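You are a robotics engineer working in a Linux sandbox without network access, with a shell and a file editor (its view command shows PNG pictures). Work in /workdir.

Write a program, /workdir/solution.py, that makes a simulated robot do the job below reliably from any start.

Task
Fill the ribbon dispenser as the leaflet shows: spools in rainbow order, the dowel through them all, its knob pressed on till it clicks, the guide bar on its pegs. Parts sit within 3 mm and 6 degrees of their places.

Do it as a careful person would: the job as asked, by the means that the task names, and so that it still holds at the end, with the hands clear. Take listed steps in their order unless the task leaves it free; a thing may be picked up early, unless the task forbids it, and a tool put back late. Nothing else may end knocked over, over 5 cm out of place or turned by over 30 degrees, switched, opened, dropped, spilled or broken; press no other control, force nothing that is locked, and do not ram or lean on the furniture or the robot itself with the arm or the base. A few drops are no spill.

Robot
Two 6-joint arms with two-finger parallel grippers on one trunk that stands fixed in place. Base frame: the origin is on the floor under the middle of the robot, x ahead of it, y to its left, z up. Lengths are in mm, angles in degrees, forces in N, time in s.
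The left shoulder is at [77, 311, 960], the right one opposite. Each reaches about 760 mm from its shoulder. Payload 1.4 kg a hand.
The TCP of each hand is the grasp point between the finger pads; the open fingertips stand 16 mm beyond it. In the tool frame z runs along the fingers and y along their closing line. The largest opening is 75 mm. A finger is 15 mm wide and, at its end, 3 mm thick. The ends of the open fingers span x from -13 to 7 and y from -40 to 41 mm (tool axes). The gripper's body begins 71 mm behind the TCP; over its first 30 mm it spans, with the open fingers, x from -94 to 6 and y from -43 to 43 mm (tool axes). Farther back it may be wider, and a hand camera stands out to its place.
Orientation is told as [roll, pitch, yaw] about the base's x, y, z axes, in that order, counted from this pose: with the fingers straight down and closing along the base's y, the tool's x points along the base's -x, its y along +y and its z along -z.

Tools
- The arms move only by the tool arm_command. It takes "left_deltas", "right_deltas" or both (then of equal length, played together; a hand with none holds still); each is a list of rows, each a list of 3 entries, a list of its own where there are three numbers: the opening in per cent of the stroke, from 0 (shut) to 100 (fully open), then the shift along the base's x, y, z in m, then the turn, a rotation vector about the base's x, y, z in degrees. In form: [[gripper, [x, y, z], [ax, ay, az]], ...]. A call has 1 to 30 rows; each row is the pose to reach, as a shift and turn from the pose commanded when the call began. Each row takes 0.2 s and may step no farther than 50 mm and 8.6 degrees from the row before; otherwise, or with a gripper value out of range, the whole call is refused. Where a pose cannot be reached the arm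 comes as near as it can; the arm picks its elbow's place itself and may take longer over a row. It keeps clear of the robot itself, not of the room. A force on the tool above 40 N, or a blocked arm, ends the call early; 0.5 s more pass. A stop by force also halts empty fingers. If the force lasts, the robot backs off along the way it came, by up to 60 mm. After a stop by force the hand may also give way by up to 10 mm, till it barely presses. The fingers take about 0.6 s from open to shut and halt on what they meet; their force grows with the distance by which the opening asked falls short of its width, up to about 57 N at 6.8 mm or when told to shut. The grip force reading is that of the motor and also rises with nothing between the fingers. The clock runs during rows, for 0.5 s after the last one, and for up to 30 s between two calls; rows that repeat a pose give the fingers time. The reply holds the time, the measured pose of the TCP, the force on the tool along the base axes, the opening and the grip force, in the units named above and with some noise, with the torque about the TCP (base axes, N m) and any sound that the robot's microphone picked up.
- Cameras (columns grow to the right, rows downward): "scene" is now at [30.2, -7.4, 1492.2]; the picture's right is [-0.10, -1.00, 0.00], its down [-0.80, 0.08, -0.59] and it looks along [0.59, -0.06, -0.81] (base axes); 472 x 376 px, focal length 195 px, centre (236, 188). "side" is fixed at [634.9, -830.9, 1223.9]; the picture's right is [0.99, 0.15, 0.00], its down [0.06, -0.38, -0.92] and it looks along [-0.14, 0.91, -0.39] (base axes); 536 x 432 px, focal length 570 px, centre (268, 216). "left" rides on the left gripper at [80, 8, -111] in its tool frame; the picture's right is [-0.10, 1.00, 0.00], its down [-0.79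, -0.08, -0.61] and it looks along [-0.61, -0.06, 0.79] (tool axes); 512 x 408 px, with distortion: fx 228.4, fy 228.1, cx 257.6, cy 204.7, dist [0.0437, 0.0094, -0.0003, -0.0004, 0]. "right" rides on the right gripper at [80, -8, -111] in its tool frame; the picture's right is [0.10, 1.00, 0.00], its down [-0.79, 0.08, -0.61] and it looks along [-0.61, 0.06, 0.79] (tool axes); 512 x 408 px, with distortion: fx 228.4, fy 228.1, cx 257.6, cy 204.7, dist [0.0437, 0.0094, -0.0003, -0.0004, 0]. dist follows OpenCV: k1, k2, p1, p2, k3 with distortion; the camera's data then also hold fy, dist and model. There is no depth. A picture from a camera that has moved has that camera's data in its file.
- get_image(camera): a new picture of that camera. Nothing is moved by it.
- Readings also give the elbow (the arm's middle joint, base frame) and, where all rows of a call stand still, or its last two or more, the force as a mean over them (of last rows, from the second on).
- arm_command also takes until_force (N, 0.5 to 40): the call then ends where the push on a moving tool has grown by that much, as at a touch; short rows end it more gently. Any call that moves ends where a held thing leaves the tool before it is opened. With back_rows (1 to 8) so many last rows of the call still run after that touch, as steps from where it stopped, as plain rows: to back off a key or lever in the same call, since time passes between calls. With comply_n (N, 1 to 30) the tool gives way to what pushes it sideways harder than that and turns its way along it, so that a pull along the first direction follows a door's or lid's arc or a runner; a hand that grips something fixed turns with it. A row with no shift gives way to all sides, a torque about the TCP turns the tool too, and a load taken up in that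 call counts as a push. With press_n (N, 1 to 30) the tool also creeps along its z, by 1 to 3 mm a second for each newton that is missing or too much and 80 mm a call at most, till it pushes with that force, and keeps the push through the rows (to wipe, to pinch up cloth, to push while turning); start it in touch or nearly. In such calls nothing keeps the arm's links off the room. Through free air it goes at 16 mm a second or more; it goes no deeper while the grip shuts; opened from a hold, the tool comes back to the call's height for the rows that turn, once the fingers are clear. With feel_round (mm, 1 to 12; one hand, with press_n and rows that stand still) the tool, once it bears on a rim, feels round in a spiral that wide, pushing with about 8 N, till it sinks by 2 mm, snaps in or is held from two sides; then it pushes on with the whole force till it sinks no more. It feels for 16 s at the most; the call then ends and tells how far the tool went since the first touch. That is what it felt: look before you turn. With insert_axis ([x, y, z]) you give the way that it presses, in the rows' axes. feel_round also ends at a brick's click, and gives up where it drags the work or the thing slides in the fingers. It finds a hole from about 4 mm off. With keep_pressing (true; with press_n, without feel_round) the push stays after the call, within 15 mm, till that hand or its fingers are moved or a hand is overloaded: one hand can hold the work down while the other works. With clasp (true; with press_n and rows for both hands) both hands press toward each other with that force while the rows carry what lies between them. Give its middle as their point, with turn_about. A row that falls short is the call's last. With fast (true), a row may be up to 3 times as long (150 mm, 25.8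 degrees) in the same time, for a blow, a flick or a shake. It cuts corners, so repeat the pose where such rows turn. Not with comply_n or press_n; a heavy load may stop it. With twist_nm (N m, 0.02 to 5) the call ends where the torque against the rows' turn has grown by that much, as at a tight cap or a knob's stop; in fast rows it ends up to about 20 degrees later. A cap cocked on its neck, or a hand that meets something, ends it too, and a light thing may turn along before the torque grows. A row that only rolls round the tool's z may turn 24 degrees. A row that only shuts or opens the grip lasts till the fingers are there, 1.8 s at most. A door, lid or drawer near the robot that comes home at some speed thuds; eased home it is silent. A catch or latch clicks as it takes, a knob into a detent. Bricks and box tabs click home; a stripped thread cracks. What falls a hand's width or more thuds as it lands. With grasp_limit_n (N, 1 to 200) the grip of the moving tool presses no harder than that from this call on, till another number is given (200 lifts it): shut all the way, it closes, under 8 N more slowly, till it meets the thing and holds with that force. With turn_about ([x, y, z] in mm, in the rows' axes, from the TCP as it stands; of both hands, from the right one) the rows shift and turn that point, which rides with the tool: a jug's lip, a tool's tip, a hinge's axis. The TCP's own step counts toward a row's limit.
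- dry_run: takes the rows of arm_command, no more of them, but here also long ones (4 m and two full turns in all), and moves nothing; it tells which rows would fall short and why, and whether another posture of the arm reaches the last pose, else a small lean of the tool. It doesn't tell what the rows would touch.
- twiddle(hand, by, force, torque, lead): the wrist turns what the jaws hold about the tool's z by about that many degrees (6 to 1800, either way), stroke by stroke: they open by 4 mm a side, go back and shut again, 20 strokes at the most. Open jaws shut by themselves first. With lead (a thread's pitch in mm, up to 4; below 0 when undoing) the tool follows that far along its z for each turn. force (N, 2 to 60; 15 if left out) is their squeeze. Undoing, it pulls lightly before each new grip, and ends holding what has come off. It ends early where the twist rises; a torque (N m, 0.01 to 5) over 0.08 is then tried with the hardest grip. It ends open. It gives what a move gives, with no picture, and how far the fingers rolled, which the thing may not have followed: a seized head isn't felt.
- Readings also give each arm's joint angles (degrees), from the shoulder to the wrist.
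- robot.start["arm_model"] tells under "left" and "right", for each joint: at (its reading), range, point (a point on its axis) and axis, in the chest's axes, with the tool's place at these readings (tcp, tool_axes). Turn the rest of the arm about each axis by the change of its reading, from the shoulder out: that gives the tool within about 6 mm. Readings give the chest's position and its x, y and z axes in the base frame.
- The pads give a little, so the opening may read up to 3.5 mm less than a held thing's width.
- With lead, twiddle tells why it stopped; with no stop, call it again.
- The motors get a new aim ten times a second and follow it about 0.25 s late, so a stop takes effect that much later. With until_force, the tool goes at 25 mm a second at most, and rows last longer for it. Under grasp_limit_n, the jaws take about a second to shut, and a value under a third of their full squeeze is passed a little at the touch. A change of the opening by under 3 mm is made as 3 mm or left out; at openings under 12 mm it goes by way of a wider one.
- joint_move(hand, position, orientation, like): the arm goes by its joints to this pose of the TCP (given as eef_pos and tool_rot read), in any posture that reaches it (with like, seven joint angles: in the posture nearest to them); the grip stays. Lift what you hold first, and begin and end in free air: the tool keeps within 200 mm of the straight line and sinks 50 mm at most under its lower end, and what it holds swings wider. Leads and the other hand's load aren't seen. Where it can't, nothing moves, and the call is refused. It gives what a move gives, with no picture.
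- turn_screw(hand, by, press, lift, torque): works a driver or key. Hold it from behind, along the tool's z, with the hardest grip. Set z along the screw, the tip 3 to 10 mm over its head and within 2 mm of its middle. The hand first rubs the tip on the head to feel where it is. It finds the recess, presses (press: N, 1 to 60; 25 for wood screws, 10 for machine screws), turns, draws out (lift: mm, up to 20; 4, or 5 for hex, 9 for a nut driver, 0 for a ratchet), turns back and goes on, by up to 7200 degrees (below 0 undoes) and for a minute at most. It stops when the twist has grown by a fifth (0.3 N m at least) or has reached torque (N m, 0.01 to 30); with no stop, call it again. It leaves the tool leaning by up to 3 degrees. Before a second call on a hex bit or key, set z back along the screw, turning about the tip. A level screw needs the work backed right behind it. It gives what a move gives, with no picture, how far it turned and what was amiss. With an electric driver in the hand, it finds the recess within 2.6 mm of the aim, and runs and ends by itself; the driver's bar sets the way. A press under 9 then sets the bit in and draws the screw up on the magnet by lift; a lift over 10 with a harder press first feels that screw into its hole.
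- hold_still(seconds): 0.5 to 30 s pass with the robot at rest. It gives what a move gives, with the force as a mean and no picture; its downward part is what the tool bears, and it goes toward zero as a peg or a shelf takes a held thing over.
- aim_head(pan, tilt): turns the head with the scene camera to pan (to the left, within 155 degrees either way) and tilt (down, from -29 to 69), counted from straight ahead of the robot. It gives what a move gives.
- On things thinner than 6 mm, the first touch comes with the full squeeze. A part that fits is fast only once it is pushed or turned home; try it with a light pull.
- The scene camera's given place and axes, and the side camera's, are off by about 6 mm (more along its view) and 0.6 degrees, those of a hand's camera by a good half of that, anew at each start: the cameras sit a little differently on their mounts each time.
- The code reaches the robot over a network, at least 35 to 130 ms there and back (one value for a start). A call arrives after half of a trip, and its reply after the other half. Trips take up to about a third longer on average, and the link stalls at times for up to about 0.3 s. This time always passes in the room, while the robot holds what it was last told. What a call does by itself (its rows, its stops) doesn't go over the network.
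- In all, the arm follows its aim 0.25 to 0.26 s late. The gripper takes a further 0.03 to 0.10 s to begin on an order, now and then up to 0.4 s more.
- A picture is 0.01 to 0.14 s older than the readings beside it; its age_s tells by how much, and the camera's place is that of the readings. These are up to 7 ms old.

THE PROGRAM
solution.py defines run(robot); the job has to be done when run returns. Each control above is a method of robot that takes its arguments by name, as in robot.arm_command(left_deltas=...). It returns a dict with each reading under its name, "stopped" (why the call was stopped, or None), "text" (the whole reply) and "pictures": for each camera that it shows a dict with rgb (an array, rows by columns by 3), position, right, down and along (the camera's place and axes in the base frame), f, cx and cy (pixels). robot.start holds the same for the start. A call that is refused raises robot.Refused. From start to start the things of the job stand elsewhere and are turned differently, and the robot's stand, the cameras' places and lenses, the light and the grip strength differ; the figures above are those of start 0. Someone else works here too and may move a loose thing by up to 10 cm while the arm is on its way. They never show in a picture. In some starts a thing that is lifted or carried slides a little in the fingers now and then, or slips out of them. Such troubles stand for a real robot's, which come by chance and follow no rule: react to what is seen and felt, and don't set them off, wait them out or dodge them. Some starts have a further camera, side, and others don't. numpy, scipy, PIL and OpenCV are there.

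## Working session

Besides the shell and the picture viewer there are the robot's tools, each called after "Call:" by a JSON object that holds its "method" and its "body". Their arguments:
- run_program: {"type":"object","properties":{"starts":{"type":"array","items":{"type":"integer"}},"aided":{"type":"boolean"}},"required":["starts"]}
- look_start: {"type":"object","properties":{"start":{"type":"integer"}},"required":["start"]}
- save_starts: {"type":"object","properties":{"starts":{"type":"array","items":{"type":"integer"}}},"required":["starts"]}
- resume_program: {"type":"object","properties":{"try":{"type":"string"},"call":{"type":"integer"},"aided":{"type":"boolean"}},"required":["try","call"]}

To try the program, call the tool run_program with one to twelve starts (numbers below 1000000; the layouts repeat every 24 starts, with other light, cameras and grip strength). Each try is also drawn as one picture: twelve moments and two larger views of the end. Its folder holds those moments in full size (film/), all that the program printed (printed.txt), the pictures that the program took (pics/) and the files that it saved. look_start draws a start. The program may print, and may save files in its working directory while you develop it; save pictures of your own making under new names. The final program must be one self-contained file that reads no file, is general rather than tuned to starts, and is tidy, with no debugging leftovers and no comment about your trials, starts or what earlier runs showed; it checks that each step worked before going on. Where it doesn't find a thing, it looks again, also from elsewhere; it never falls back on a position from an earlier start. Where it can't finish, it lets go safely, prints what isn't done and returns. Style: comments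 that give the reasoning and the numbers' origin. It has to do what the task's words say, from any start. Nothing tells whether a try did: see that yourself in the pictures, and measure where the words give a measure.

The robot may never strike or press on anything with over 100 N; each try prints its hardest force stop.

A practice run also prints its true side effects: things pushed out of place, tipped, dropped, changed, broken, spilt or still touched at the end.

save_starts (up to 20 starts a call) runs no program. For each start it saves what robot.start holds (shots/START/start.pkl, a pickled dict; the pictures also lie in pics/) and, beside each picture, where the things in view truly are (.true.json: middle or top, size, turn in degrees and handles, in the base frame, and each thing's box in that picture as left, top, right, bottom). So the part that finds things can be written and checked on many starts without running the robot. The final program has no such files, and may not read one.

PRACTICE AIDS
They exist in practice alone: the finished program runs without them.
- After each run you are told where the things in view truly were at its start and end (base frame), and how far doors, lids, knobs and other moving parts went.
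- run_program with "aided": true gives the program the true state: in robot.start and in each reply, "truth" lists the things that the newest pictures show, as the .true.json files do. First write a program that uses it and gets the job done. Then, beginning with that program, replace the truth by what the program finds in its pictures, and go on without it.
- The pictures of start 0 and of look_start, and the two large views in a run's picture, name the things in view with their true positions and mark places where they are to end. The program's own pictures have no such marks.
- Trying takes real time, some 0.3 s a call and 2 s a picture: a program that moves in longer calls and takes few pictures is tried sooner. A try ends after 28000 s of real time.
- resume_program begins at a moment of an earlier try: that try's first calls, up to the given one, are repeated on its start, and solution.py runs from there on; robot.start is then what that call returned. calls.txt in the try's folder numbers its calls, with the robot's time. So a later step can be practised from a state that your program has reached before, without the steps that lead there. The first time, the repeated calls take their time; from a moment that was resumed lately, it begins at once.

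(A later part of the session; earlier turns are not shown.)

```bash
cd /workdir; cat s/e_rig.py s/f_room.py
```

```text
# ------------------------------------------------------------------------------------------ rig

# Each kind of part's weight (N), from how far it pulls the arm down, and its centre of mass.
WEIGHTS = {'spool': (0.25, (0, 0, 0)), 'dowel': (0.15, (-60, 0, 0)), 'knob': (0.07, (0, 0, 0)), 'bar': (0.3, (0, 0, 0))}


class Rig:
    """The robot's calls. Paths are given as joint readings; every reply goes into the world."""

    def __init__(self, robot):
        self.robot, self.reply = robot, robot.start
        self.aim = {hand: self.reading(hand) for hand in SIDE}  # the commanded pose, which no reply tells
        self.adrift = dict.fromkeys(SIDE, 0)  # after a stop the aim is a guess, till so many free moves have told it
        self.grip = {hand: STROKE for hand in SIDE}
        self.heard = ''
        self.world = World(self.aim)
        self.pictures = {hand: Picture(hand, robot.start['pictures'][hand]) for hand in SIDE}

    def reading(self, hand):
        rotation = Rotation.from_euler('xyz', self.reply[hand + '_tool_rot'], degrees=True).as_matrix()
        return pose(rotation, self.reply[hand + '_eef_pos']) @ FINGERS_DOWN

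    def force(self, hand):
        return np.array(self.reply.get(hand + '_mean force', self.reply[hand + '_wrist_force']))

    def effort(self, hand, q, point, force):
        """How far the joints' commands have to lie beyond q for a force at a point of the tool's frame."""
        true = q + self.world.joint_errors(hand, q, 0, self.world.x)
        return torques(hand, links(hand, true), apply(tool_at(hand, true), point), force) / STIFFNESS

    def bearing(self, hand, q):
        """The commands that hold the joints at q against the weight of the load."""
        name = self.world.load(hand)
        if not name:
            return q
        weight, centre = WEIGHTS[kind(name)]
        return q + self.effort(hand, q, apply(self.world.between(hand, name), centre), weight * Z)

    def ways(self, hand, path):
        """Which way each joint goes at each row; a turn back by less than a quarter degree counts in part."""
        steps = np.diff(path, axis=0, prepend=[self.world.q[hand]]) / 0.12
        return np.array(list(itertools.accumulate(steps, lambda way, step: np.clip(way + step, -1, 1), initial=self.world.way[hand]))[1:])

    def command(self, aims, ways):
        """One call. For each hand that takes part: a stack of poses, and the way its joints go last."""
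        count, rows = max(map(len, aims.values())), {}
        for hand, poses in aims.items():
            poses = poses[np.minimum(np.arange(count), len(poses) - 1)]
            shifts, spins = (poses - self.aim[hand])[:, :3, 3] / 1000, turn_of(poses @ inv(self.aim[hand]))
            rows[hand + '_deltas'] = [[100 * self.grip[hand] / STROKE, a.tolist(), b.tolist()] for a, b in zip(shifts, spins)]
        try:
            self.reply = self.robot.arm_command(**rows)
        except self.robot.Refused as refusal:
            raise Failed(f'a move was refused: {refusal}') from None
        for hand in SIDE:
            self.world.arm_moved(hand, joints_at(hand, self.reading(hand)), ways.get(hand, self.world.way[hand]))
            self.world.opening[hand] = self.reply[hand + '_opening']
        self.heard += self.reply.get('heard', '')
        # A row that falls short ends the call like a stop, but is told under a key of its own.
        stopped = self.reply['stopped'] or next((why for key, why in self.reply.items() if 'out of reach' in key), None)
        for hand, poses in aims.items():
            self.aim[hand] = poses[-1]
            if stopped:
                self.guess_aim(hand)
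                self.adrift[hand] = 3
        return stopped

    def guess_aim(self, hand):
        """Right to a millimetre after a move through free air, and to some ten after a stop."""
        self.aim[hand] = tool_at(hand, self.bearing(hand, self.world.q[hand]) + LAG * self.world.way[hand])

    def follow(self, hand, path):
        """Leads a hand along a path. Returns why it was stopped, if it was."""
        while len(path):
            # A call has 30 rows at most, and beyond a quarter turn their rotation vectors spread apart.
            within = np.cumprod(norm(turn_of(inv(self.aim[hand]) @ tool_at(hand, path[:29]))) < 90).sum()
            part, path = np.split(path, [max(within, 1)])
            ways = self.ways(hand, part)
            commands = tool_at(hand, self.bearing(hand, part) + LAG * ways)
            before = self.world.q[hand]
            stopped = self.command({hand: commands[[*range(len(part)), -1]]}, {hand: ways[-1]})
            if stopped:
                return stopped
            if self.adrift[hand] and norm(self.world.q[hand] - before) > 5:
                self.guess_aim(hand)
                self.adrift[hand] -= 1
        return None

    def shake(self, hand, q):
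        """A shiver that dies away leaves each joint in the middle of its friction's dead band."""
        swings = np.outer([1, -0.9, 0.8, -0.7, 0.6, -0.5, 0.45, -0.4, 0.35, -0.3, 0.2, -0.1, 0, 0], [0.6, 0.8, -1.2, 1, 0.8, 0.8])
        return self.command({hand: tool_at(hand, self.bearing(hand, q) + swings[2:])}, {hand: np.zeros(6)})

    def press(self, rests, forces):
        """The hands push with these forces while they are where the readings `rests` put them. The soft joints
        need the command some 5 mm further on for each newton, and turned by a degree."""
        aims = {}
        for hand, rest in rests.items():
            goal = rest + self.effort(hand, self.world.q[hand], np.zeros(3), forces[hand])
            aims[hand] = tool_at(hand, np.linspace(joints_at(hand, self.aim[hand]), goal, 5)[[1, 2, 3, 4, 4]])
        return self.command(aims, {})

    def relax(self, hand):
        """Takes the command back to where the arm is, so that it presses no more."""
        start = joints_at(hand, self.aim[hand])
        path = paced(hand, np.linspace(start, self.bearing(hand, self.world.q[hand]), 20), 25, 4)
        self.command({hand: tool_at(hand, path)}, {hand: np.zeros(6)})
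        self.adrift[hand] = 3

    def set_grip(self, hand, opening):
        self.grip[hand] = min(opening, STROKE)
        self.command({hand: self.aim[hand][None]}, {})
        return self.world.opening[hand]

    def picture(self, hand):
        self.pictures[hand] = Picture(hand, self.robot.get_image(camera=hand)['pictures'][hand])
        return self.pictures[hand]


# ----------------------------------------------------------------------------------------- room

ARM_RADIUS = 45.0
# The robot keeps clear of itself by a coarser model: it refuses rows that bring the grippers within 20 mm.
MARGINS = {'platform': 5, 'left': 22, 'right': 22}
# An idle hand waits in front of its own shoulder, well above the table.
PARKED = {hand: joints_at(hand, moved(FINGERS_DOWN, [230, 335 * side, 1020])) for hand, side in SIDE.items()}


def arm_balls(hand, q):
    """Balls along the upper arm and the forearm."""
    places = joint_places(hand, links(hand, q))
    centres = [places[..., i, :] + t * (places[..., i + 1, :] - places[..., i, :])
               for i, steps in ((1, (0.3, 0.55, 0.8)), (2, (0, 0.25, 0.5, 0.75)), (3, (0, 1))) for t in steps]
    return np.stack(centres, -2)


def paced(hand, path, mm=38.0, degrees=7.0):
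    """Rows along a finely sampled path, evenly fast but for a soft start and end."""
    poses = tool_at(hand, path)
    steps = np.maximum(norm(np.diff(poses[:, :3, 3], axis=0)) / mm, norm(turn_of(inv(poses[:-1]) @ poses[1:])) / degrees)
    along = np.r_[0, np.cumsum(steps + 1e-9)]
    count = int(np.ceil(along[-1] + 1)) if along[-1] > 1 else 1
    pace = np.minimum(np.minimum(np.arange(count) + 1, count - np.arange(count)), 2)
    return np.transpose([np.interp(along[-1] * np.cumsum(pace) / pace.sum(), along, joint) for joint in path.T])


class Room:
    """What the hands may not touch, and ways around it."""

    def __init__(self, world):
        self.world = world
        # The room's walls, the leaflet and other people's things have no model. The hands keep to the
        # convex space around what is surely free: where they began, the front of the robot well above
        # the table, and the space around the parts, which widens upward as the leaflet leans back.
        began = np.vstack([apply(world.tool(hand), gripper_balls(STROKE)[:, :3]) for hand in SIDE])
        own = [(x, y, z) for x, z in ((-150, TABLE_Z), (480, TABLE_Z + 190)) for y in (-380, 380)]
        self.free, self.walls, self.admitted = np.vstack([began, own]), None, {}
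        self.ground = np.zeros((0, 2))  # where parts have stood; the table between them is known to be there
        self.widen(began, 30, 30)

    def widen(self, points, low=50, high=150):
        ring = turns(Z, range(0, 360, 45))[:, :3, 0]
        more = [(points[:, None] + low * ring - 20 * Z).reshape(-1, 3), (points[:, None] + high * ring + 180 * Z).reshape(-1, 3)]
        corners = np.vstack([self.free, *more])
        hull = ConvexHull(np.vstack([corners, corners * [1, 1, 0] + 2000 * Z]))
        self.free, self.walls = hull.points[hull.vertices], np.unique(hull.equations.round(4), axis=0)

    def supposing(self, name, state):
        """This room with an arm at other readings, or with a part at another pose on the table."""
        room = copy.copy(self)
        room.world, room.admitted = self.world.fork(), dict(self.admitted)
        if name in SIDE:
            room.world.q[name] = state
        else:
            room.world.put(name, 'table', state, spread(1, 1))
            room.admit(name)
        return room

    def admit(self, name):
        """There is room around a part, and for the dowel and the knob to come at the cradle's ends."""
        T, corners = self.world.pose(name), SHAPES[name].corners
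        if norm(T[:3, 3] - self.admitted.get(name, 0)) > 15:
            self.admitted[name] = T[:3, 3]
            box = list(itertools.product(*zip(corners.min(0), corners.max(0))))
            self.widen(apply(T, box + [(340, 11, 37), (200, 50, 37), (-230, 50, 37)] * (name == 'cradle')))
            self.ground = np.vstack([self.ground, apply(T, box)[:, :2]])

    def inland(self, points):
        """How far points lie within the known part of the table."""
        borders = ConvexHull(self.ground).equations
        return -(points[..., :2] @ borders[:, :2].T + borders[:, 2]).max(-1)

    def spacing(self, name, T, ignore=()):
        """How far a part would be from the other things on the table, at each of a stack of poses."""
        points, own = apply(T, SHAPES[name].skin[::2]), (name, *SIDE, *ignore)
        return np.min([shape.distance(apply(inv(place), points), 80).min(-1) for key, (shape, place) in self.world.scene().items()
                       if key not in own and self.world.carrier(key) not in own], 0)

    def balls(self, hand, T, opening, load):
        """Centres and radii that cover a gripper and its load, given as (name, pose in the tool's frame)."""
        balls = gripper_balls(opening)
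        if load:
            corners = apply(load[1], SHAPES[load[0]].skin)
            balls = np.vstack([balls, np.c_[corners, np.zeros(len(corners))]])
        return apply(T, balls[:, :3]), balls[:, 3]

    def held(self, hand):
        name = self.world.load(hand)
        return name and (name, self.world.between(hand, name))

    def clearance(self, hand, T, opening, load=None, ignore=(), enough=30.0):
        """The least distance from anything, for each of a stack of tool poses; told up to `enough`."""
        world, other = self.world, OTHER[hand]
        centres, radii = self.balls(hand, T, opening, load)
        outer = np.flatnonzero(radii + (np.arange(len(radii)) % 16 == 0))
        walls = -(centres[:, outer] @ self.walls[:, :3].T + self.walls[:, 3]).max(-1)
        gaps = [centres[..., 2] - radii - TABLE_Z, walls - radii[outer] + 20]
        low, high = (centres - radii[:, None]).min(1) - enough, (centres + radii[:, None]).max(1) + enough
        for name, (shape, place) in world.scene().items():
            corners = apply(place, shape.corners)
            margin = MARGINS.get(name, 0)
            near = ((low < corners.max(0) + margin) & (high > corners.min(0) - margin)).all(1)
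            if near.any() and name not in (hand, *ignore) and world.carrier(name) not in (hand, *ignore):
                gaps.append(np.full((len(T), 1), enough))
                gap = shape.distance(apply(inv(place), centres[near]), enough + radii + margin) - radii
                gaps[-1][near, 0] = gap.min(1) - margin
        if other not in ignore:
            arm, thick = arm_balls(hand, joints_at(hand, T)), ARM_RADIUS + 10
            gaps.append(world.gripper(other).distance(apply(inv(world.tool(other)), arm), enough + thick) - thick)
            for centre in arm_balls(other, world.q[other]):
                gaps += [norm(centres[:, outer] - centre) - radii[outer] - thick, norm(arm - centre) - ARM_RADIUS - thick]
        return np.minimum(np.min([gap.min(-1) for gap in gaps], 0), enough)

    def clearance_at(self, hand, q, ignore=()):
        return self.clearance(hand, self.world.tool(hand, q=q), self.world.opening[hand], self.held(hand), ignore)

    def route(self, hand, goal):
        """A path to the readings `goal`: straight in the joints, or by way of higher places, or of such that
        a random search finds."""
        world, start = self.world, self.world.q[hand]
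        ends = self.clearance_at(hand, np.array([start, goal]))

        def raised(q, by):
            T = world.tool(hand, q=q)
            return np.clip(world.readings_for(hand, moved(T, by * Z + unit(FOOT[hand] - T[:3, 3]) * [by / 3, by / 3, 0])), LOW, HIGH)

        def rated(first, last, via=None):
            stops = np.array([start, first, (first + last) / 2 if via is None else via, last, goal])
            path = np.vstack([np.linspace(a, b, int(np.abs(b - a).max() / 2) + 2) for a, b in zip(stops, stops[1:])])
            # A path needs 20 mm of room, but near its ends no more than they have.
            places = tool_at(hand, path)[:, :3, 3]
            need = np.minimum(20, np.min([ends[i] - 2 + 0.3 * norm(places - places[i]) for i in (0, -1)], 0))
            lack = np.maximum(need - self.clearance_at(hand, path), 0)
            return lack.max() + 0.05 * lack.sum(), lack.max(), stops, path

        best = rated(start, goal)
        lifts = [(30, 30), (70, 0), (0, 70), (70, 70), (140, 140), (30, 30), (100, 100)]
        for i in range(150):
            if best[1] <= i / 25:
                break
            if i < len(lifts):
                trial = rated(raised(start, lifts[i][0]), raised(goal, lifts[i][1]), PARKED[hand] if i > 4 else None)
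            else:
                change = world.random.normal(0, world.random.choice([4, 10, 25]), (3, 6)) * (world.random.random((3, 1)) < 0.6)
                trial = rated(*np.clip(best[2][[1, 3, 2]] + change, LOW, HIGH))
            best = min(best, trial, key=lambda rating: rating[0])
        if best[1] > 12:
            raise Failed(f'the {hand} hand has no free way')
        return paced(hand, best[3])

    def views(self, hand, target, near, far):
        """Postures in which the target stands in the part of the picture that the fingers leave clear."""
        world, count = self.world, 12000
        aside = world.random.uniform([-0.5, -0.35, 1], [-0.1, 0.35, 1], (count, 3))
        sight = LENS[hand][:3, 3] + unit(aside) * world.random.uniform(near, far, (count, 1))
        T = pose(Rotation.random(count, world.random).as_matrix(), target) @ shift(-sight)
        T = T[(T[:, 2, 2] < 0.1) & (leeway(joints_at(hand, T)) > 3)]
        q = world.readings_for(hand, T)
        return q[leeway(q) > 3][:500]
```

```bash
cd /workdir; cat s/g_grasps.py s/b_shapes.py
```

```text
# --------------------------------------------------------------------------------------- grasps

def product(*stacks):
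    """All products of one pose from each stack."""
    return functools.reduce(lambda a, b: (a[:, None] @ b).reshape(-1, 4, 4), (np.reshape(stack, (-1, 4, 4)) for stack in stacks))


class Grasps:
    """Ways to hold a part that is so wide between the pads: tool poses in its frame, each with a cost."""

    def __init__(self, width, poses, costs):
        self.width, self.poses, self.costs = width, poses, costs


def pinches(width, places, leans, pads, cost=0.0):
    """Closing along y on these places, leaning toward x, with these spots (x, z) of the pads.
    A grip near the fingertips costs, as it leaves less room for a slip."""
    poses = product(shift(places), turns(Y, leans), FLIPS, FINGERS_DOWN, shift([(-x, 0, -z) for x, z in pads]))
    return Grasps(width, poses, cost + np.resize([0.06 * max(z - 7, 0) for _, z in pads], len(poses)))


PRESS = 20.0  # N; the knob clicks at about 16
FLIPS, SPINS = turns(Z, [0, 180]), turns(X, np.arange(0, 360, 7.5))
# The turns that leave a part's look and fit unchanged, in its own frame.
SYMMETRY = {'spool': product(SPINS, FLIPS), 'dowel': SPINS, 'knob': SPINS, 'bar': FLIPS}
# A spool is taken across its diameter and near the fingertips, where they are narrower than it is.
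# The dowel is taken by its head or its shaft, the knob best from behind.
GRASPS = {'spool': [pinches(54, [(0, 0, 0)], range(0, 61, 10), [(-2, 7), (-5, 7), (-2, 10), (-5, 10)])],
          'dowel': [pinches(22, [(2, 0, 0)], range(-60, 61, 10), [(-3, 7), (-3, 10)]),
                    pinches(9, [(x, 0, 0) for x in (-62, -85, -110)], range(-45, 46, 15), [(-3, 8), (-3, 11)], 0.2)],
          'knob': [pinches(22, [(-3, 0, 0)], [*range(-90, -50, 10), *np.arange(-52.5, -29, 2.5)], [(-3, 8)]),
                   pinches(22, [(0, 0, 0)], range(-15, 76, 15), [(-3, 8)], 0.5)],
          'bar': [pinches(16, [(x, 0, 3) for x in (0, 20, 40)], range(-50, 51, 5), [(-3, 9)])]}
LIFT = [(shift(12 * Z), [])]  # out of its bed
DETOUR = 3.0  # the cost of a grasp after which the part has to be put down and taken anew
BERTH = Shape().box('white', (-150, 150), (-55, 55), (0, 70))  # the cradle with fingers at both ends of the dowel


class Planner:
    """Rates ways to take and to set down a part. A rating of 1 is at ease, and 0 only just possible."""

    def __init__(self, room):
        self.room, self.world = room, room.world

    def rate(self, hand, T, stages, ignore, ease=0, push=0 * Z):
        """T holds the candidates. A stage is a motion in the base frame, a way back along the fingers,
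        the opening, and what may be touched. At T the hand may have to push with some force."""
        shape, T = T.shape[:-2], T.reshape(-1, 4, 4)
        q = joints_at(hand, T)
        effort = torques(hand, links(hand, q), T[:, :3, 3], push) / STIFFNESS
        left = np.flatnonzero((T[:, 2, 2] < 0.3) & (leeway(q) > -8))
        rating = np.zeros(len(T))
        if len(left):
            rating[left] = np.minimum(1, (leeway(self.world.readings_for(hand, T[left]) + effort[left]) - 2 + ease) / 10)
            left = left[rating[left] > 0]
        for motion, back, opening, touched in stages:
            if not len(left):
                break
            poses = motion @ T[left] @ shift(-back * Z)
            rating[left] = np.minimum(rating[left], (leeway(self.world.readings_for(hand, poses)) - 2 + ease) / 10)
            poses, left = poses[rating[left] > 0], left[rating[left] > 0]
            if len(left):
                gap = self.room.clearance(hand, poses, min(opening, STROKE), None, (*touched, *ignore), 6.0)
                rating[left] = np.minimum(rating[left], (gap - 0.8 + ease) / 5)
                left = left[rating[left] > 0]
        # Of about equally easy poses, the one nearest to upright is best, or the one that a push bends least.
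        cost = 0.03 * norm(effort) if push.any() else 0.3 * (1 + T[:, 2, 2])
        return np.where(rating > 0, np.sqrt(np.abs(rating)) - cost, -np.inf).reshape(shape)

    def takings(self, hand, name, grasps, ignore, then=LIFT, push=0 * Z):
        """For each grasp its best rating, and the tool's pose in the part's frame for that.
        `then` holds the motions that follow, each with what else may be touched."""
        turned, width = SYMMETRY[kind(name)] @ grasps.poses[:, None], grasps.width
        stages = [(np.eye(4), back, width + 6, []) for back in (0, 20, 50)]
        stages += [(motion, 0, width, [name, *touched]) for motion, touched in [(np.eye(4), []), *then]]
        ratings = self.rate(hand, self.world.pose(name) @ turned, stages, ignore, 0, push)
        return ratings.max(1), turned[np.arange(len(turned)), ratings.argmax(1)]

    @staticmethod
    def leaving(name, width, coming):
        """The stages of bringing a part by way of some offsets, and of letting it go."""
        return ([(np.eye(4), back, width + 5, [name]) for back in (0, 20, 45)] +
                [(shift(by), 0, width, [name]) for by in (0 * Z, *coming)])

    def settings(self, hand, name, grasps, ignore, ease=0):
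        """For each grasp its best rating, and for that the part's pose in the cradle's frame when it is let go."""
        cradle, seats, costs = self.world.pose('cradle'), HOMES[name] @ SYMMETRY[kind(name)], 0
        if name in RAINBOW:  # where the lower finger would meet the cradle, a spool may be let go a little early
            seats, costs = product(shift(np.outer([1, 5, 9], Z)), seats), np.repeat([0, 0.15, 0.3], len(seats))
        T = cradle @ seats @ grasps.poses[:, None]
        coming = [(-40, 0, 25), (-26, 0, 0)] if name == 'knob' else [(0, 0, 20), (0, 0, 60)]
        if name == 'dowel':
            short = self.shortfall(grasps)
            T, costs = moved(T, (short[:, None] * cradle[:3, 0])[:, None]), 0.5 * (short > 0)[:, None]
            coming = [(225 - short.min(), 0, up) for up in (40, 0)]
        stages = self.leaving(name, grasps.width, coming @ cradle[:3, :3].T)
        ratings = self.rate(hand, T, stages, ignore, ease, PRESS * cradle[:3, 0] * (name == 'knob')) - costs
        return ratings.max(1), seats[ratings.argmax(1)]

    @staticmethod
    def shortfall(grasps):
        """How far from home the dowel is when the fingers that hold it come within 4 mm of the end plate."""
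        balls = gripper_balls(grasps.width)
        points = apply(grasps.poses, balls[:, :3])
        ahead = np.where(norm(points[..., 1:]) - balls[:, 3] < 34, balls[:, 3] - points[..., 0], -np.inf)
        return np.maximum(0, ahead.max(1) - 10 + 4)

    def present_grasp(self, hand):
        """The pads give, so the opening reads 1.2 mm less than the width of what they hold."""
        return Grasps(round(self.world.opening[hand] + 1.2), self.world.between(self.world.load(hand), hand)[None], 0)

    def best_grasp(self, name, putters):
        """The rating, hand, width and tool pose for taking a part that one of the putters is to put in."""
        options = []
        for hand, grasps in itertools.product(SIDE, GRASPS[kind(name)]):
            takings, poses = self.takings(hand, name, grasps, [OTHER[hand]])
            ratings = takings - DETOUR
            if hand in putters and takings.max() > -np.inf:
                ratings = np.maximum(ratings, np.minimum(takings, self.settings(hand, name, grasps, [OTHER[hand]])[0]))
            ratings = ratings - grasps.costs
            options.append((ratings.max(), hand, grasps.width, poses[ratings.argmax()]))
        return max(options, key=lambda option: option[0])

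    def spots(self, name, berths):
        """Places where a part can lie for a while, with their costs: the empty beds, and the table between
        the parts. They keep off the cradle, also at the poses `berths` that it is going to take."""
        room, random, corners = self.room, self.world.random, SHAPES[name].corners
        places = [T[None] for bed, T in self.world.beds.items() if kind(bed) == kind(name)]
        costs = [np.zeros(len(places))]
        for lie, (rotation, *_) in list(enumerate(LIES[kind(name)]))[name in BEDS:]:
            rest = turn(rotation, (TABLE_Z - apply(turn(rotation), corners)[:, 2].min()) * Z)
            where = np.c_[random.uniform(room.ground.min(0), room.ground.max(0), (1500, 2)), np.zeros(1500)]
            T = turn(random.uniform(0, 360, (1500, 1)) * Z, where) @ rest
            T = T[room.inland(apply(T, corners)).min(1) > 0][:300]
            gaps = [BERTH.distance(apply(inv(berth) @ T, SHAPES[name].skin[::2])).min(1) for berth in berths]
            places.append(T)
            costs.append(0.1 + 0.2 * lie + np.maximum(30 - np.min([room.spacing(name, T), *gaps], 0), 0) ** 2 / 900)
        places, costs = np.vstack(places), np.concatenate(costs)
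        usable = (costs < 1.2) & (self.room.spacing(name, places, [bed + ' bed' for bed in BEDS]) > 8)
        return places[usable], costs[usable]

    def resting_place(self, hand, putters, berths):
        """Where a hand can put its load down so that it can best be taken again."""
        name, grasp = self.world.load(hand), self.present_grasp(hand)
        places, costs = self.spots(name, [self.world.pose('cradle'), *berths])
        places = places[:, None] @ SYMMETRY[kind(name)]
        ratings = self.rate(hand, places @ grasp.poses[0], self.leaving(name, grasp.width, [40 * Z]), [OTHER[hand]], 1)
        places, ratings = places[np.arange(len(places)), ratings.argmax(1)], np.minimum(ratings.max(1), 0.8)
        best, value, order = None, -np.inf, np.argsort(costs - ratings + self.world.random.uniform(0, 0.15, len(costs)))
        for i in [*order[:6], *self.world.random.permutation(order[ratings[order] > -np.inf])[:14]]:
            if ratings[i] - costs[i] > value + 0.5:
                again = Planner(self.room.supposing(name, places[i])).best_grasp(name, putters)[0]
                best, value = max((best, value), (places[i], min(ratings[i], max(again, -2 * DETOUR)) - costs[i]), key=lambda pair: pair[1])
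        if best is None:
            raise Failed(f'no place to put the {name} down')
        return best

    def pressing(self):
        """The hand that is to press the knob on, and the cradle's pose at which the other can hold against it.

        Where an arm can't reach, or would bend too far, the cradle is swung about a point on the dowel's line.
        That pulls the dowel's head only sideways, so the dowel stays in."""
        cradle = self.world.pose('cradle')
        swings = [(0, cradle)]
        for pivot, degrees in itertools.product((-400, -200, -100, 0, 200, 400), range(-55, 56, 10)):
            T = cradle @ turn(degrees * Z, [pivot, BORE[1], 0]) @ shift([-pivot, -BORE[1], 0])
            way = arc(cradle, T, 8)
            if self.room.inland(T[:3, 3]) > 5 and self.room.spacing('cradle', way, ['bar']).min() > 10:
                swings.append((0.06 + 0.0006 * (norm((T - cradle)[:3, 3]) + abs(degrees)) + 0.04 * self.bar_in_way(way), T))
        best = -np.inf, None, None
        for cost, T in sorted(swings, key=lambda swing: swing[0]):
            if best[0] >= 0.23 - cost:  # a rating of 0.23 is ample: the joints then give by 130 mm at most
                break
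            planner, ignore = Planner(self.room.supposing('cradle', T)), ['bar'] if cost else []
            for hand in SIDE:
                rating = planner.takings(OTHER[hand], 'dowel', GRASPS['dowel'][0], [hand, *ignore], [], -PRESS * T[:3, 0])[0].max()
                if rating - cost > best[0]:
                    rating = min(rating, 0.23, planner.settings(hand, 'knob', GRASPS['knob'][0], [OTHER[hand], *ignore])[0].max())
                    best = max(best, (rating - cost, hand, T), key=lambda option: option[0])
        if not best[1]:
            raise Failed('the hands can not reach both ends of the dowel')
        return best[1:]

    def bar_in_way(self, way):
        """Whether the cradle would come within 12 mm of the loose bar on a way."""
        world = self.world
        return world.knows('bar') and SHAPES['cradle'].distance(apply(inv(way) @ world.pose('bar'), SHAPES['bar'].skin)).min() < 12
# --------------------------------------------------------------------------------------- shapes
# A paint is known by its chroma (see chroma()), which shade and highlights change little.

RAINBOW = ['red', 'orange', 'yellow', 'green', 'blue', 'purple']
PAINTS = {'table': (0.1, 0.03), 'white': (0.035, 0), 'hole': (0.04, 0), 'black': (0.04, 0), 'wood': (0.2, 0.025),
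          'teak': (0.26, -0.03), 'beech': (0.185, 0.035), 'teal': (-0.23, 0.245), 'pink': (0.19, -0.275),
          'red': (0.38, -0.32), 'orange': (0.41, -0.1), 'yellow': (0.37, 0.175), 'green': (0.07, 0.38),
          'blue': (-0.28, -0.1), 'purple': (-0.08, -0.245)}
PAINT = {name: i for i, name in enumerate(PAINTS)}
CHROMA = np.array(list(PAINTS.values()))


class Solid:
    """A convex body: what lies behind some planes and, if it has a round, within a cylinder."""

    def __init__(self, paint, planes, corners, round_=None):
        self.paint, self.planes, self.round = PAINT[paint], planes, round_
        self.middle = corners.mean(0)
        self.size = norm(corners - self.middle).max()

    def depth(self, eye, rays):
        """How far each ray goes before it enters; infinite where it misses."""
        slope = rays @ self.planes[:, :3].T
        at = -(self.planes[:, :3] @ eye + self.planes[:, 3]) / np.where(slope == 0, 1e-12, slope)
        enter, leave = np.where(slope < 0, at, -np.inf).max(1), np.where(slope >= 0, at, np.inf).min(1)
        if self.round:
            across, centre, radius = self.round
            start, way = (eye - centre) * across, rays * across
            square = (way ** 2).sum(1) + 1e-12
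            nearest = -(way @ start) / square
            half = np.sqrt(np.maximum(nearest ** 2 - (start @ start - radius ** 2) / square, 0))
            enter, leave = np.maximum(enter, nearest - half), np.minimum(leave, nearest + half)
        return np.where((enter < leave) & (enter > 0), enter, np.inf)

    def distance(self, points):
        """Negative inside; beyond a corner it tells less than the true distance, which is the safe side."""
        distance = (points @ self.planes[:, :3].T + self.planes[:, 3]).max(-1)
        if self.round:
            across, centre, radius = self.round
            distance = np.maximum(distance, norm((points - centre) * across) - radius)
        return distance


class Shape:
    """Solids, and points every 3 mm on the edges that a picture may show."""

    def __init__(self):
        self.solids = []
        self.edges = np.zeros((0, 4, 3))  # point, direction, the normals of the two faces
        self.spines = np.zeros((0, 7))  # point on a cylinder's axis, the axis, the radius
        self.corners = np.zeros((0, 3))

    def skin(self):
        """Points on the surface, one in each cube of 7 mm."""
        sides = [self.spines[:, :3] + self.spines[:, 6:] * np.cross(self.spines[:, 3:6], way) for way in (Y, -Y, Z, -Z)]
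        points = np.vstack([self.edges[:, 0], *sides])
        points = points[self.distance(points) > -0.1]
        return points[np.unique(points // 7, axis=0, return_index=True)[1]]

    def hull(self, paint, corners):
        corners = np.array(corners, float)
        hull = ConvexHull(corners)
        self.solids.append(Solid(paint, np.unique(hull.equations.round(6), axis=0), corners))
        self.corners = np.vstack([self.corners, corners])
        for i, k in np.ndindex(hull.neighbors.shape):
            j = hull.neighbors[i, k]
            one, two = hull.equations[[i, j], :3]
            if i < j and one @ two < 0.99:
                a, b = corners[np.delete(hull.simplices[i], k)]
                self.add_edges([(a + (b - a) * t, unit(b - a), one, two) for t in self.spaced(norm(b - a))])
        return self

    def box(self, paint, x, y, z):
        return self.hull(paint, list(itertools.product(x, y, z)))

    def cylinder(self, paint, radius, ends, centre=(0, 0, 0), axis=X):
        centre, across = np.array(centre, float), np.roll(axis, 1)
        outward = turns(axis, 360 * self.spaced(max(2 * np.pi * radius, 36)))[:, :3, :3] @ across
        low, high = sorted(ends)
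        rims = np.vstack([centre + radius * outward + end * axis for end in (low, high)])
        planes = np.array([[*axis, -high - centre @ axis], [*-axis, low + centre @ axis]])
        self.solids.append(Solid(paint, planes, rims, (1 - axis, centre, radius)))
        self.corners = np.vstack([self.corners, rims[::2]])
        for end, face in ((low, -axis), (high, axis)):
            self.add_edges([(centre + radius * out + end * axis, np.cross(axis, out), out, face) for out in outward])
        if high - low > 3:
            spine = [[*centre + (low + (high - low) * t) * axis, *axis, radius] for t in self.spaced(high - low)]
            self.spines = np.vstack([self.spines, spine])
        return self

    def trough(self, paint, half_length, inner, outer, middle, floor):
        """Two rails along x whose slopes run from the inner (y, z) up to the outer one."""
        for side in (-1, 1):
            profile = [inner, outer, (inner[0], floor), (outer[0], floor)]
            self.hull(paint, [(x, middle + side * y, z) for x in (-half_length, half_length) for y, z in profile])
        return self

    def add_edges(self, edges):
        self.edges = np.concatenate([self.edges, edges])

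    @staticmethod
    def spaced(length):
        count = max(1, round(length / 3))
        return (np.arange(count) + 0.5) / count

    def outline(self, eye):
        """Points and directions on the edges that face an eye, and on the cylinders' silhouettes."""
        facing = (self.edges[:, 2:] * unit(eye - self.edges[:, :1])).sum(-1).max(1) > 0.03
        centre, axis, radius = np.split(self.spines, [3, 6], axis=1)
        sight = eye - centre
        sight -= axis * (sight * axis).sum(1, keepdims=True)
        cos = np.minimum(radius / (norm(sight)[:, None] + 1e-9), 1)
        near, aside = centre + radius * cos * unit(sight), radius * np.sqrt(1 - cos ** 2) * np.cross(axis, unit(sight))
        return (np.vstack([self.edges[facing, 0], near + aside, near - aside]),
                np.vstack([self.edges[facing, 1], axis, axis]))

    def distance(self, points, within=40.0):
        """Each point's distance from the shape, or `within` where it is more than that."""
        result = np.zeros(points.shape[:-1]) + within
        low, high = self.corners.min(0), self.corners.max(0)
        near = (np.abs(points - (low + high) / 2) - (high - low) / 2).max(-1) < within
        if near.any():
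            points = points[near]
            result[near] = np.min([result[near]] + [solid.distance(points) for solid in self.solids], 0)
        return result


def cast(eye, rays, scene):
    """The depth, paint and owner's name of what each ray meets; scene maps names to (shape, pose)."""
    depth = (TABLE_Z - eye[2]) / np.minimum(rays[:, 2], -1e-3)
    paint, owner = np.zeros(len(rays), int), np.full(len(rays), 'table', object)
    mean = unit(rays.mean(0))
    spread = angle(rays, mean).max()
    for name, (shape, T) in scene.items():
        start, ways = apply(inv(T), eye), rays @ T[:3, :3]
        for solid in shape.solids:
            sight = solid.middle - start
            far = norm(sight)
            if far > solid.size and angle(sight, mean @ T[:3, :3]) > spread + np.degrees(np.arcsin(solid.size / far)):
                continue
            near = np.flatnonzero(far ** 2 - (ways @ sight) ** 2 < solid.size ** 2)
            reached = solid.depth(start, ways[near])
            first = reached < depth[near]
            depth[near[first]], paint[near[first]], owner[near[first]] = reached[first], solid.paint, name
    return depth, paint, owner


# The kit's sizes were measured in close pictures from many sides. The cradle's frame lies on the
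# table under its middle; x runs along the dowel to the viewer's right, y away from the pegs.
# Spools, dowel and knob have their axes along x; the dowel's origin is the middle of its head.
BORE = np.array([0, 11, 37.2])  # the line through the holes of the cradle's two end plates
PLATE = (82, 92)  # inner and outer face of an end plate
DOWEL_TIP = -206.0


def cradle_shape():
    shape = Shape().box('white', (-92, 92), (-45, 45), (0, 8)).trough('wood', 82, (9.9, 9.8), (22.8, 20), 11, 8)
    for side in (-1, 1):
        faces = side * np.array(PLATE)
        shape.box('white', faces, (-19, 41), (8, BORE[2])).cylinder('white', 30, faces, BORE)
        shape.cylinder('hole', 5.35, faces + side * np.array([-0.05, 0.05]), BORE)
        shape.cylinder('wood', 3, (8, 17.7), (70 * side, -35, 0), Z)
    for x in range(-56, 57, 28):
        ridge = [(-2, 8), (2, 8), (2, 26.2), (0, 28.6), (-2, 26.2)]
        shape.hull('wood', [(x + dx, y, z) for y in (-9, 31) for dx, z in ridge])
    return shape


def spool_shape(colour):
    shape = Shape().cylinder(colour, 26, (-9.55, 9.55))
    for side in (-1, 1):
        shape.cylinder('white', 27, (side * 9.55, side * 11.1))
        for layer, (paint, radius) in enumerate([(colour, 20.65), ('white', 12.1), (colour, 7.1)], 1):
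            shape.cylinder(paint, radius, (side * 11.1, side * (11.1 + 0.02 * layer)))
    return shape


def head_shape():
    """The knob and the dowel's head: 22 across, 20 long, with broken edges."""
    return Shape().cylinder('teal', 11, (-9, 9)).cylinder('teal', 10, (-9.9, 9.9))


def bar_shape():
    shape = Shape().box('pink', (-92, 92), (-8, 8), (-10, 10))
    for x in range(-70, 71, 28):
        shape.box('white', (x - 9.1, x + 9.1), (-5.1, 5.1), (9.98, 10.05))
    return shape


def rest_shape():
    """The dowel's rest, in the frame of the dowel that lies on it."""
    shape = Shape().box('teak', (-166, -36), (-16, 16), (-19, -14))
    for x, side in itertools.product((-161, -41), (-1, 1)):
        profile = [(0, -14), (16, -14), (16, 2.6), (8, 2.6), (0, -5.4)]
        shape.hull('teak', [(x + dx, side * y, z) for dx in (-5, 5) for y, z in profile])
    return shape


SHAPES = {'cradle': cradle_shape(), **{colour: spool_shape(colour) for colour in RAINBOW}, 'bar': bar_shape(),
          'dowel': head_shape().cylinder('beech', 4.6, (-194, -9.9)).cylinder('beech', 3.55, (DOWEL_TIP, -194)),
          'knob': head_shape().cylinder('hole', 3.5, (9.9, 9.95))}
# What a part first lies in, in that part's frame: a spool's share of its holder, the dowel's rest.
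HOLDER = Shape().box('wood', (-26, 26), (-26, 26), (-34, -31)).trough('wood', 26, (6.8, -31), (22.4, -16), 0, -32)
BEDS = {**{colour: HOLDER for colour in RAINBOW}, 'dowel': rest_shape()}
PLATFORM = Shape().box('black', (-90, 162), (-440, 440), (797, 860))  # the slab that carries the arms

# Where the leaflet puts each part, in the cradle's frame. A spool lies 0.8 mm below the plates' holes.
HOMES = {**{colour: shift(BORE + [28 * i - 70, 0, -0.8]) for i, colour in enumerate(RAINBOW)},
         'dowel': shift(BORE + 102 * X), 'knob': shift(BORE - 102 * X), 'bar': shift([0, -35, 18])}

# A finger is a wedge. At each z of the tool: its back edge, its front edge (x) and its thickness.
FINGER = np.array([[16, -7, 2, 2.0], [9, -13, 6.5, 3], [0, -19.5, 6.5, 4.5], [-20, -32, 6.5, 9], [-46, -52, 6.5, 21],
                   [-68, -92, 6.5, 21]])
# Its outline as the hand's own camera sees it: x, y beyond the inner face, z.
FINGER_OUTLINE = np.array([[-44.2, 0, -40], [-31.6, 0, -20], [-19.3, 0, 0], [-10.3, 0, 10], [-7, 0.3, 15.6], [2, 1.2, 18.3],
                           [6.5, 1.7, 10], [6.5, 3.2, 0], [6.5, 7.7, -20], [6.5, 19.7, -46]])
STROKE = 75.0


@functools.lru_cache(maxsize=100)
def gripper_shape(opening):
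    shape = Shape().box('black', (-94, 8), (-45, 45), (-101, -68)).cylinder('black', 32, (-200, -101), (-44, 0, 0), Z)
    for side, levels in itertools.product((-1, 1), zip(FINGER, FINGER[1:])):
        shape.hull('black', [(x, side * (opening / 2 + y), z) for z, back, front, thick in levels
                             for x in (back, front) for y in (0, thick)])
    return shape.box('black', (-20, 98), (-22, 22), (-150, -112))


@functools.lru_cache(maxsize=100)
def gripper_balls(opening):
    """Points with radii (the fourth column) that cover the gripper, closest at the fingertips."""
    balls = []
    for z in (16, 12, 8, 3, -3, -10, -20, -32, -46, -66):
        back, front, thick = (np.interp(-z, -FINGER[:, 0], FINGER[:, i]) for i in (1, 2, 3))
        for x in np.linspace(back, front, 3 if z > 5 else 4):
            balls += [(x, side * (opening / 2 + y), z, 0) for side in (-1, 1) for y in (0, thick)]
    balls += [(x, y, -80, 16) for x in (-80, -56, -32, -8) for y in (-30, 0, 30)]
    balls += [(-44, 0, z, 40) for z in (-115, -166)] + [(x, 0, -135, 10) for x in (10, 35, 60)]
    return np.array(balls + [(86, 0, -122, 28)])
```

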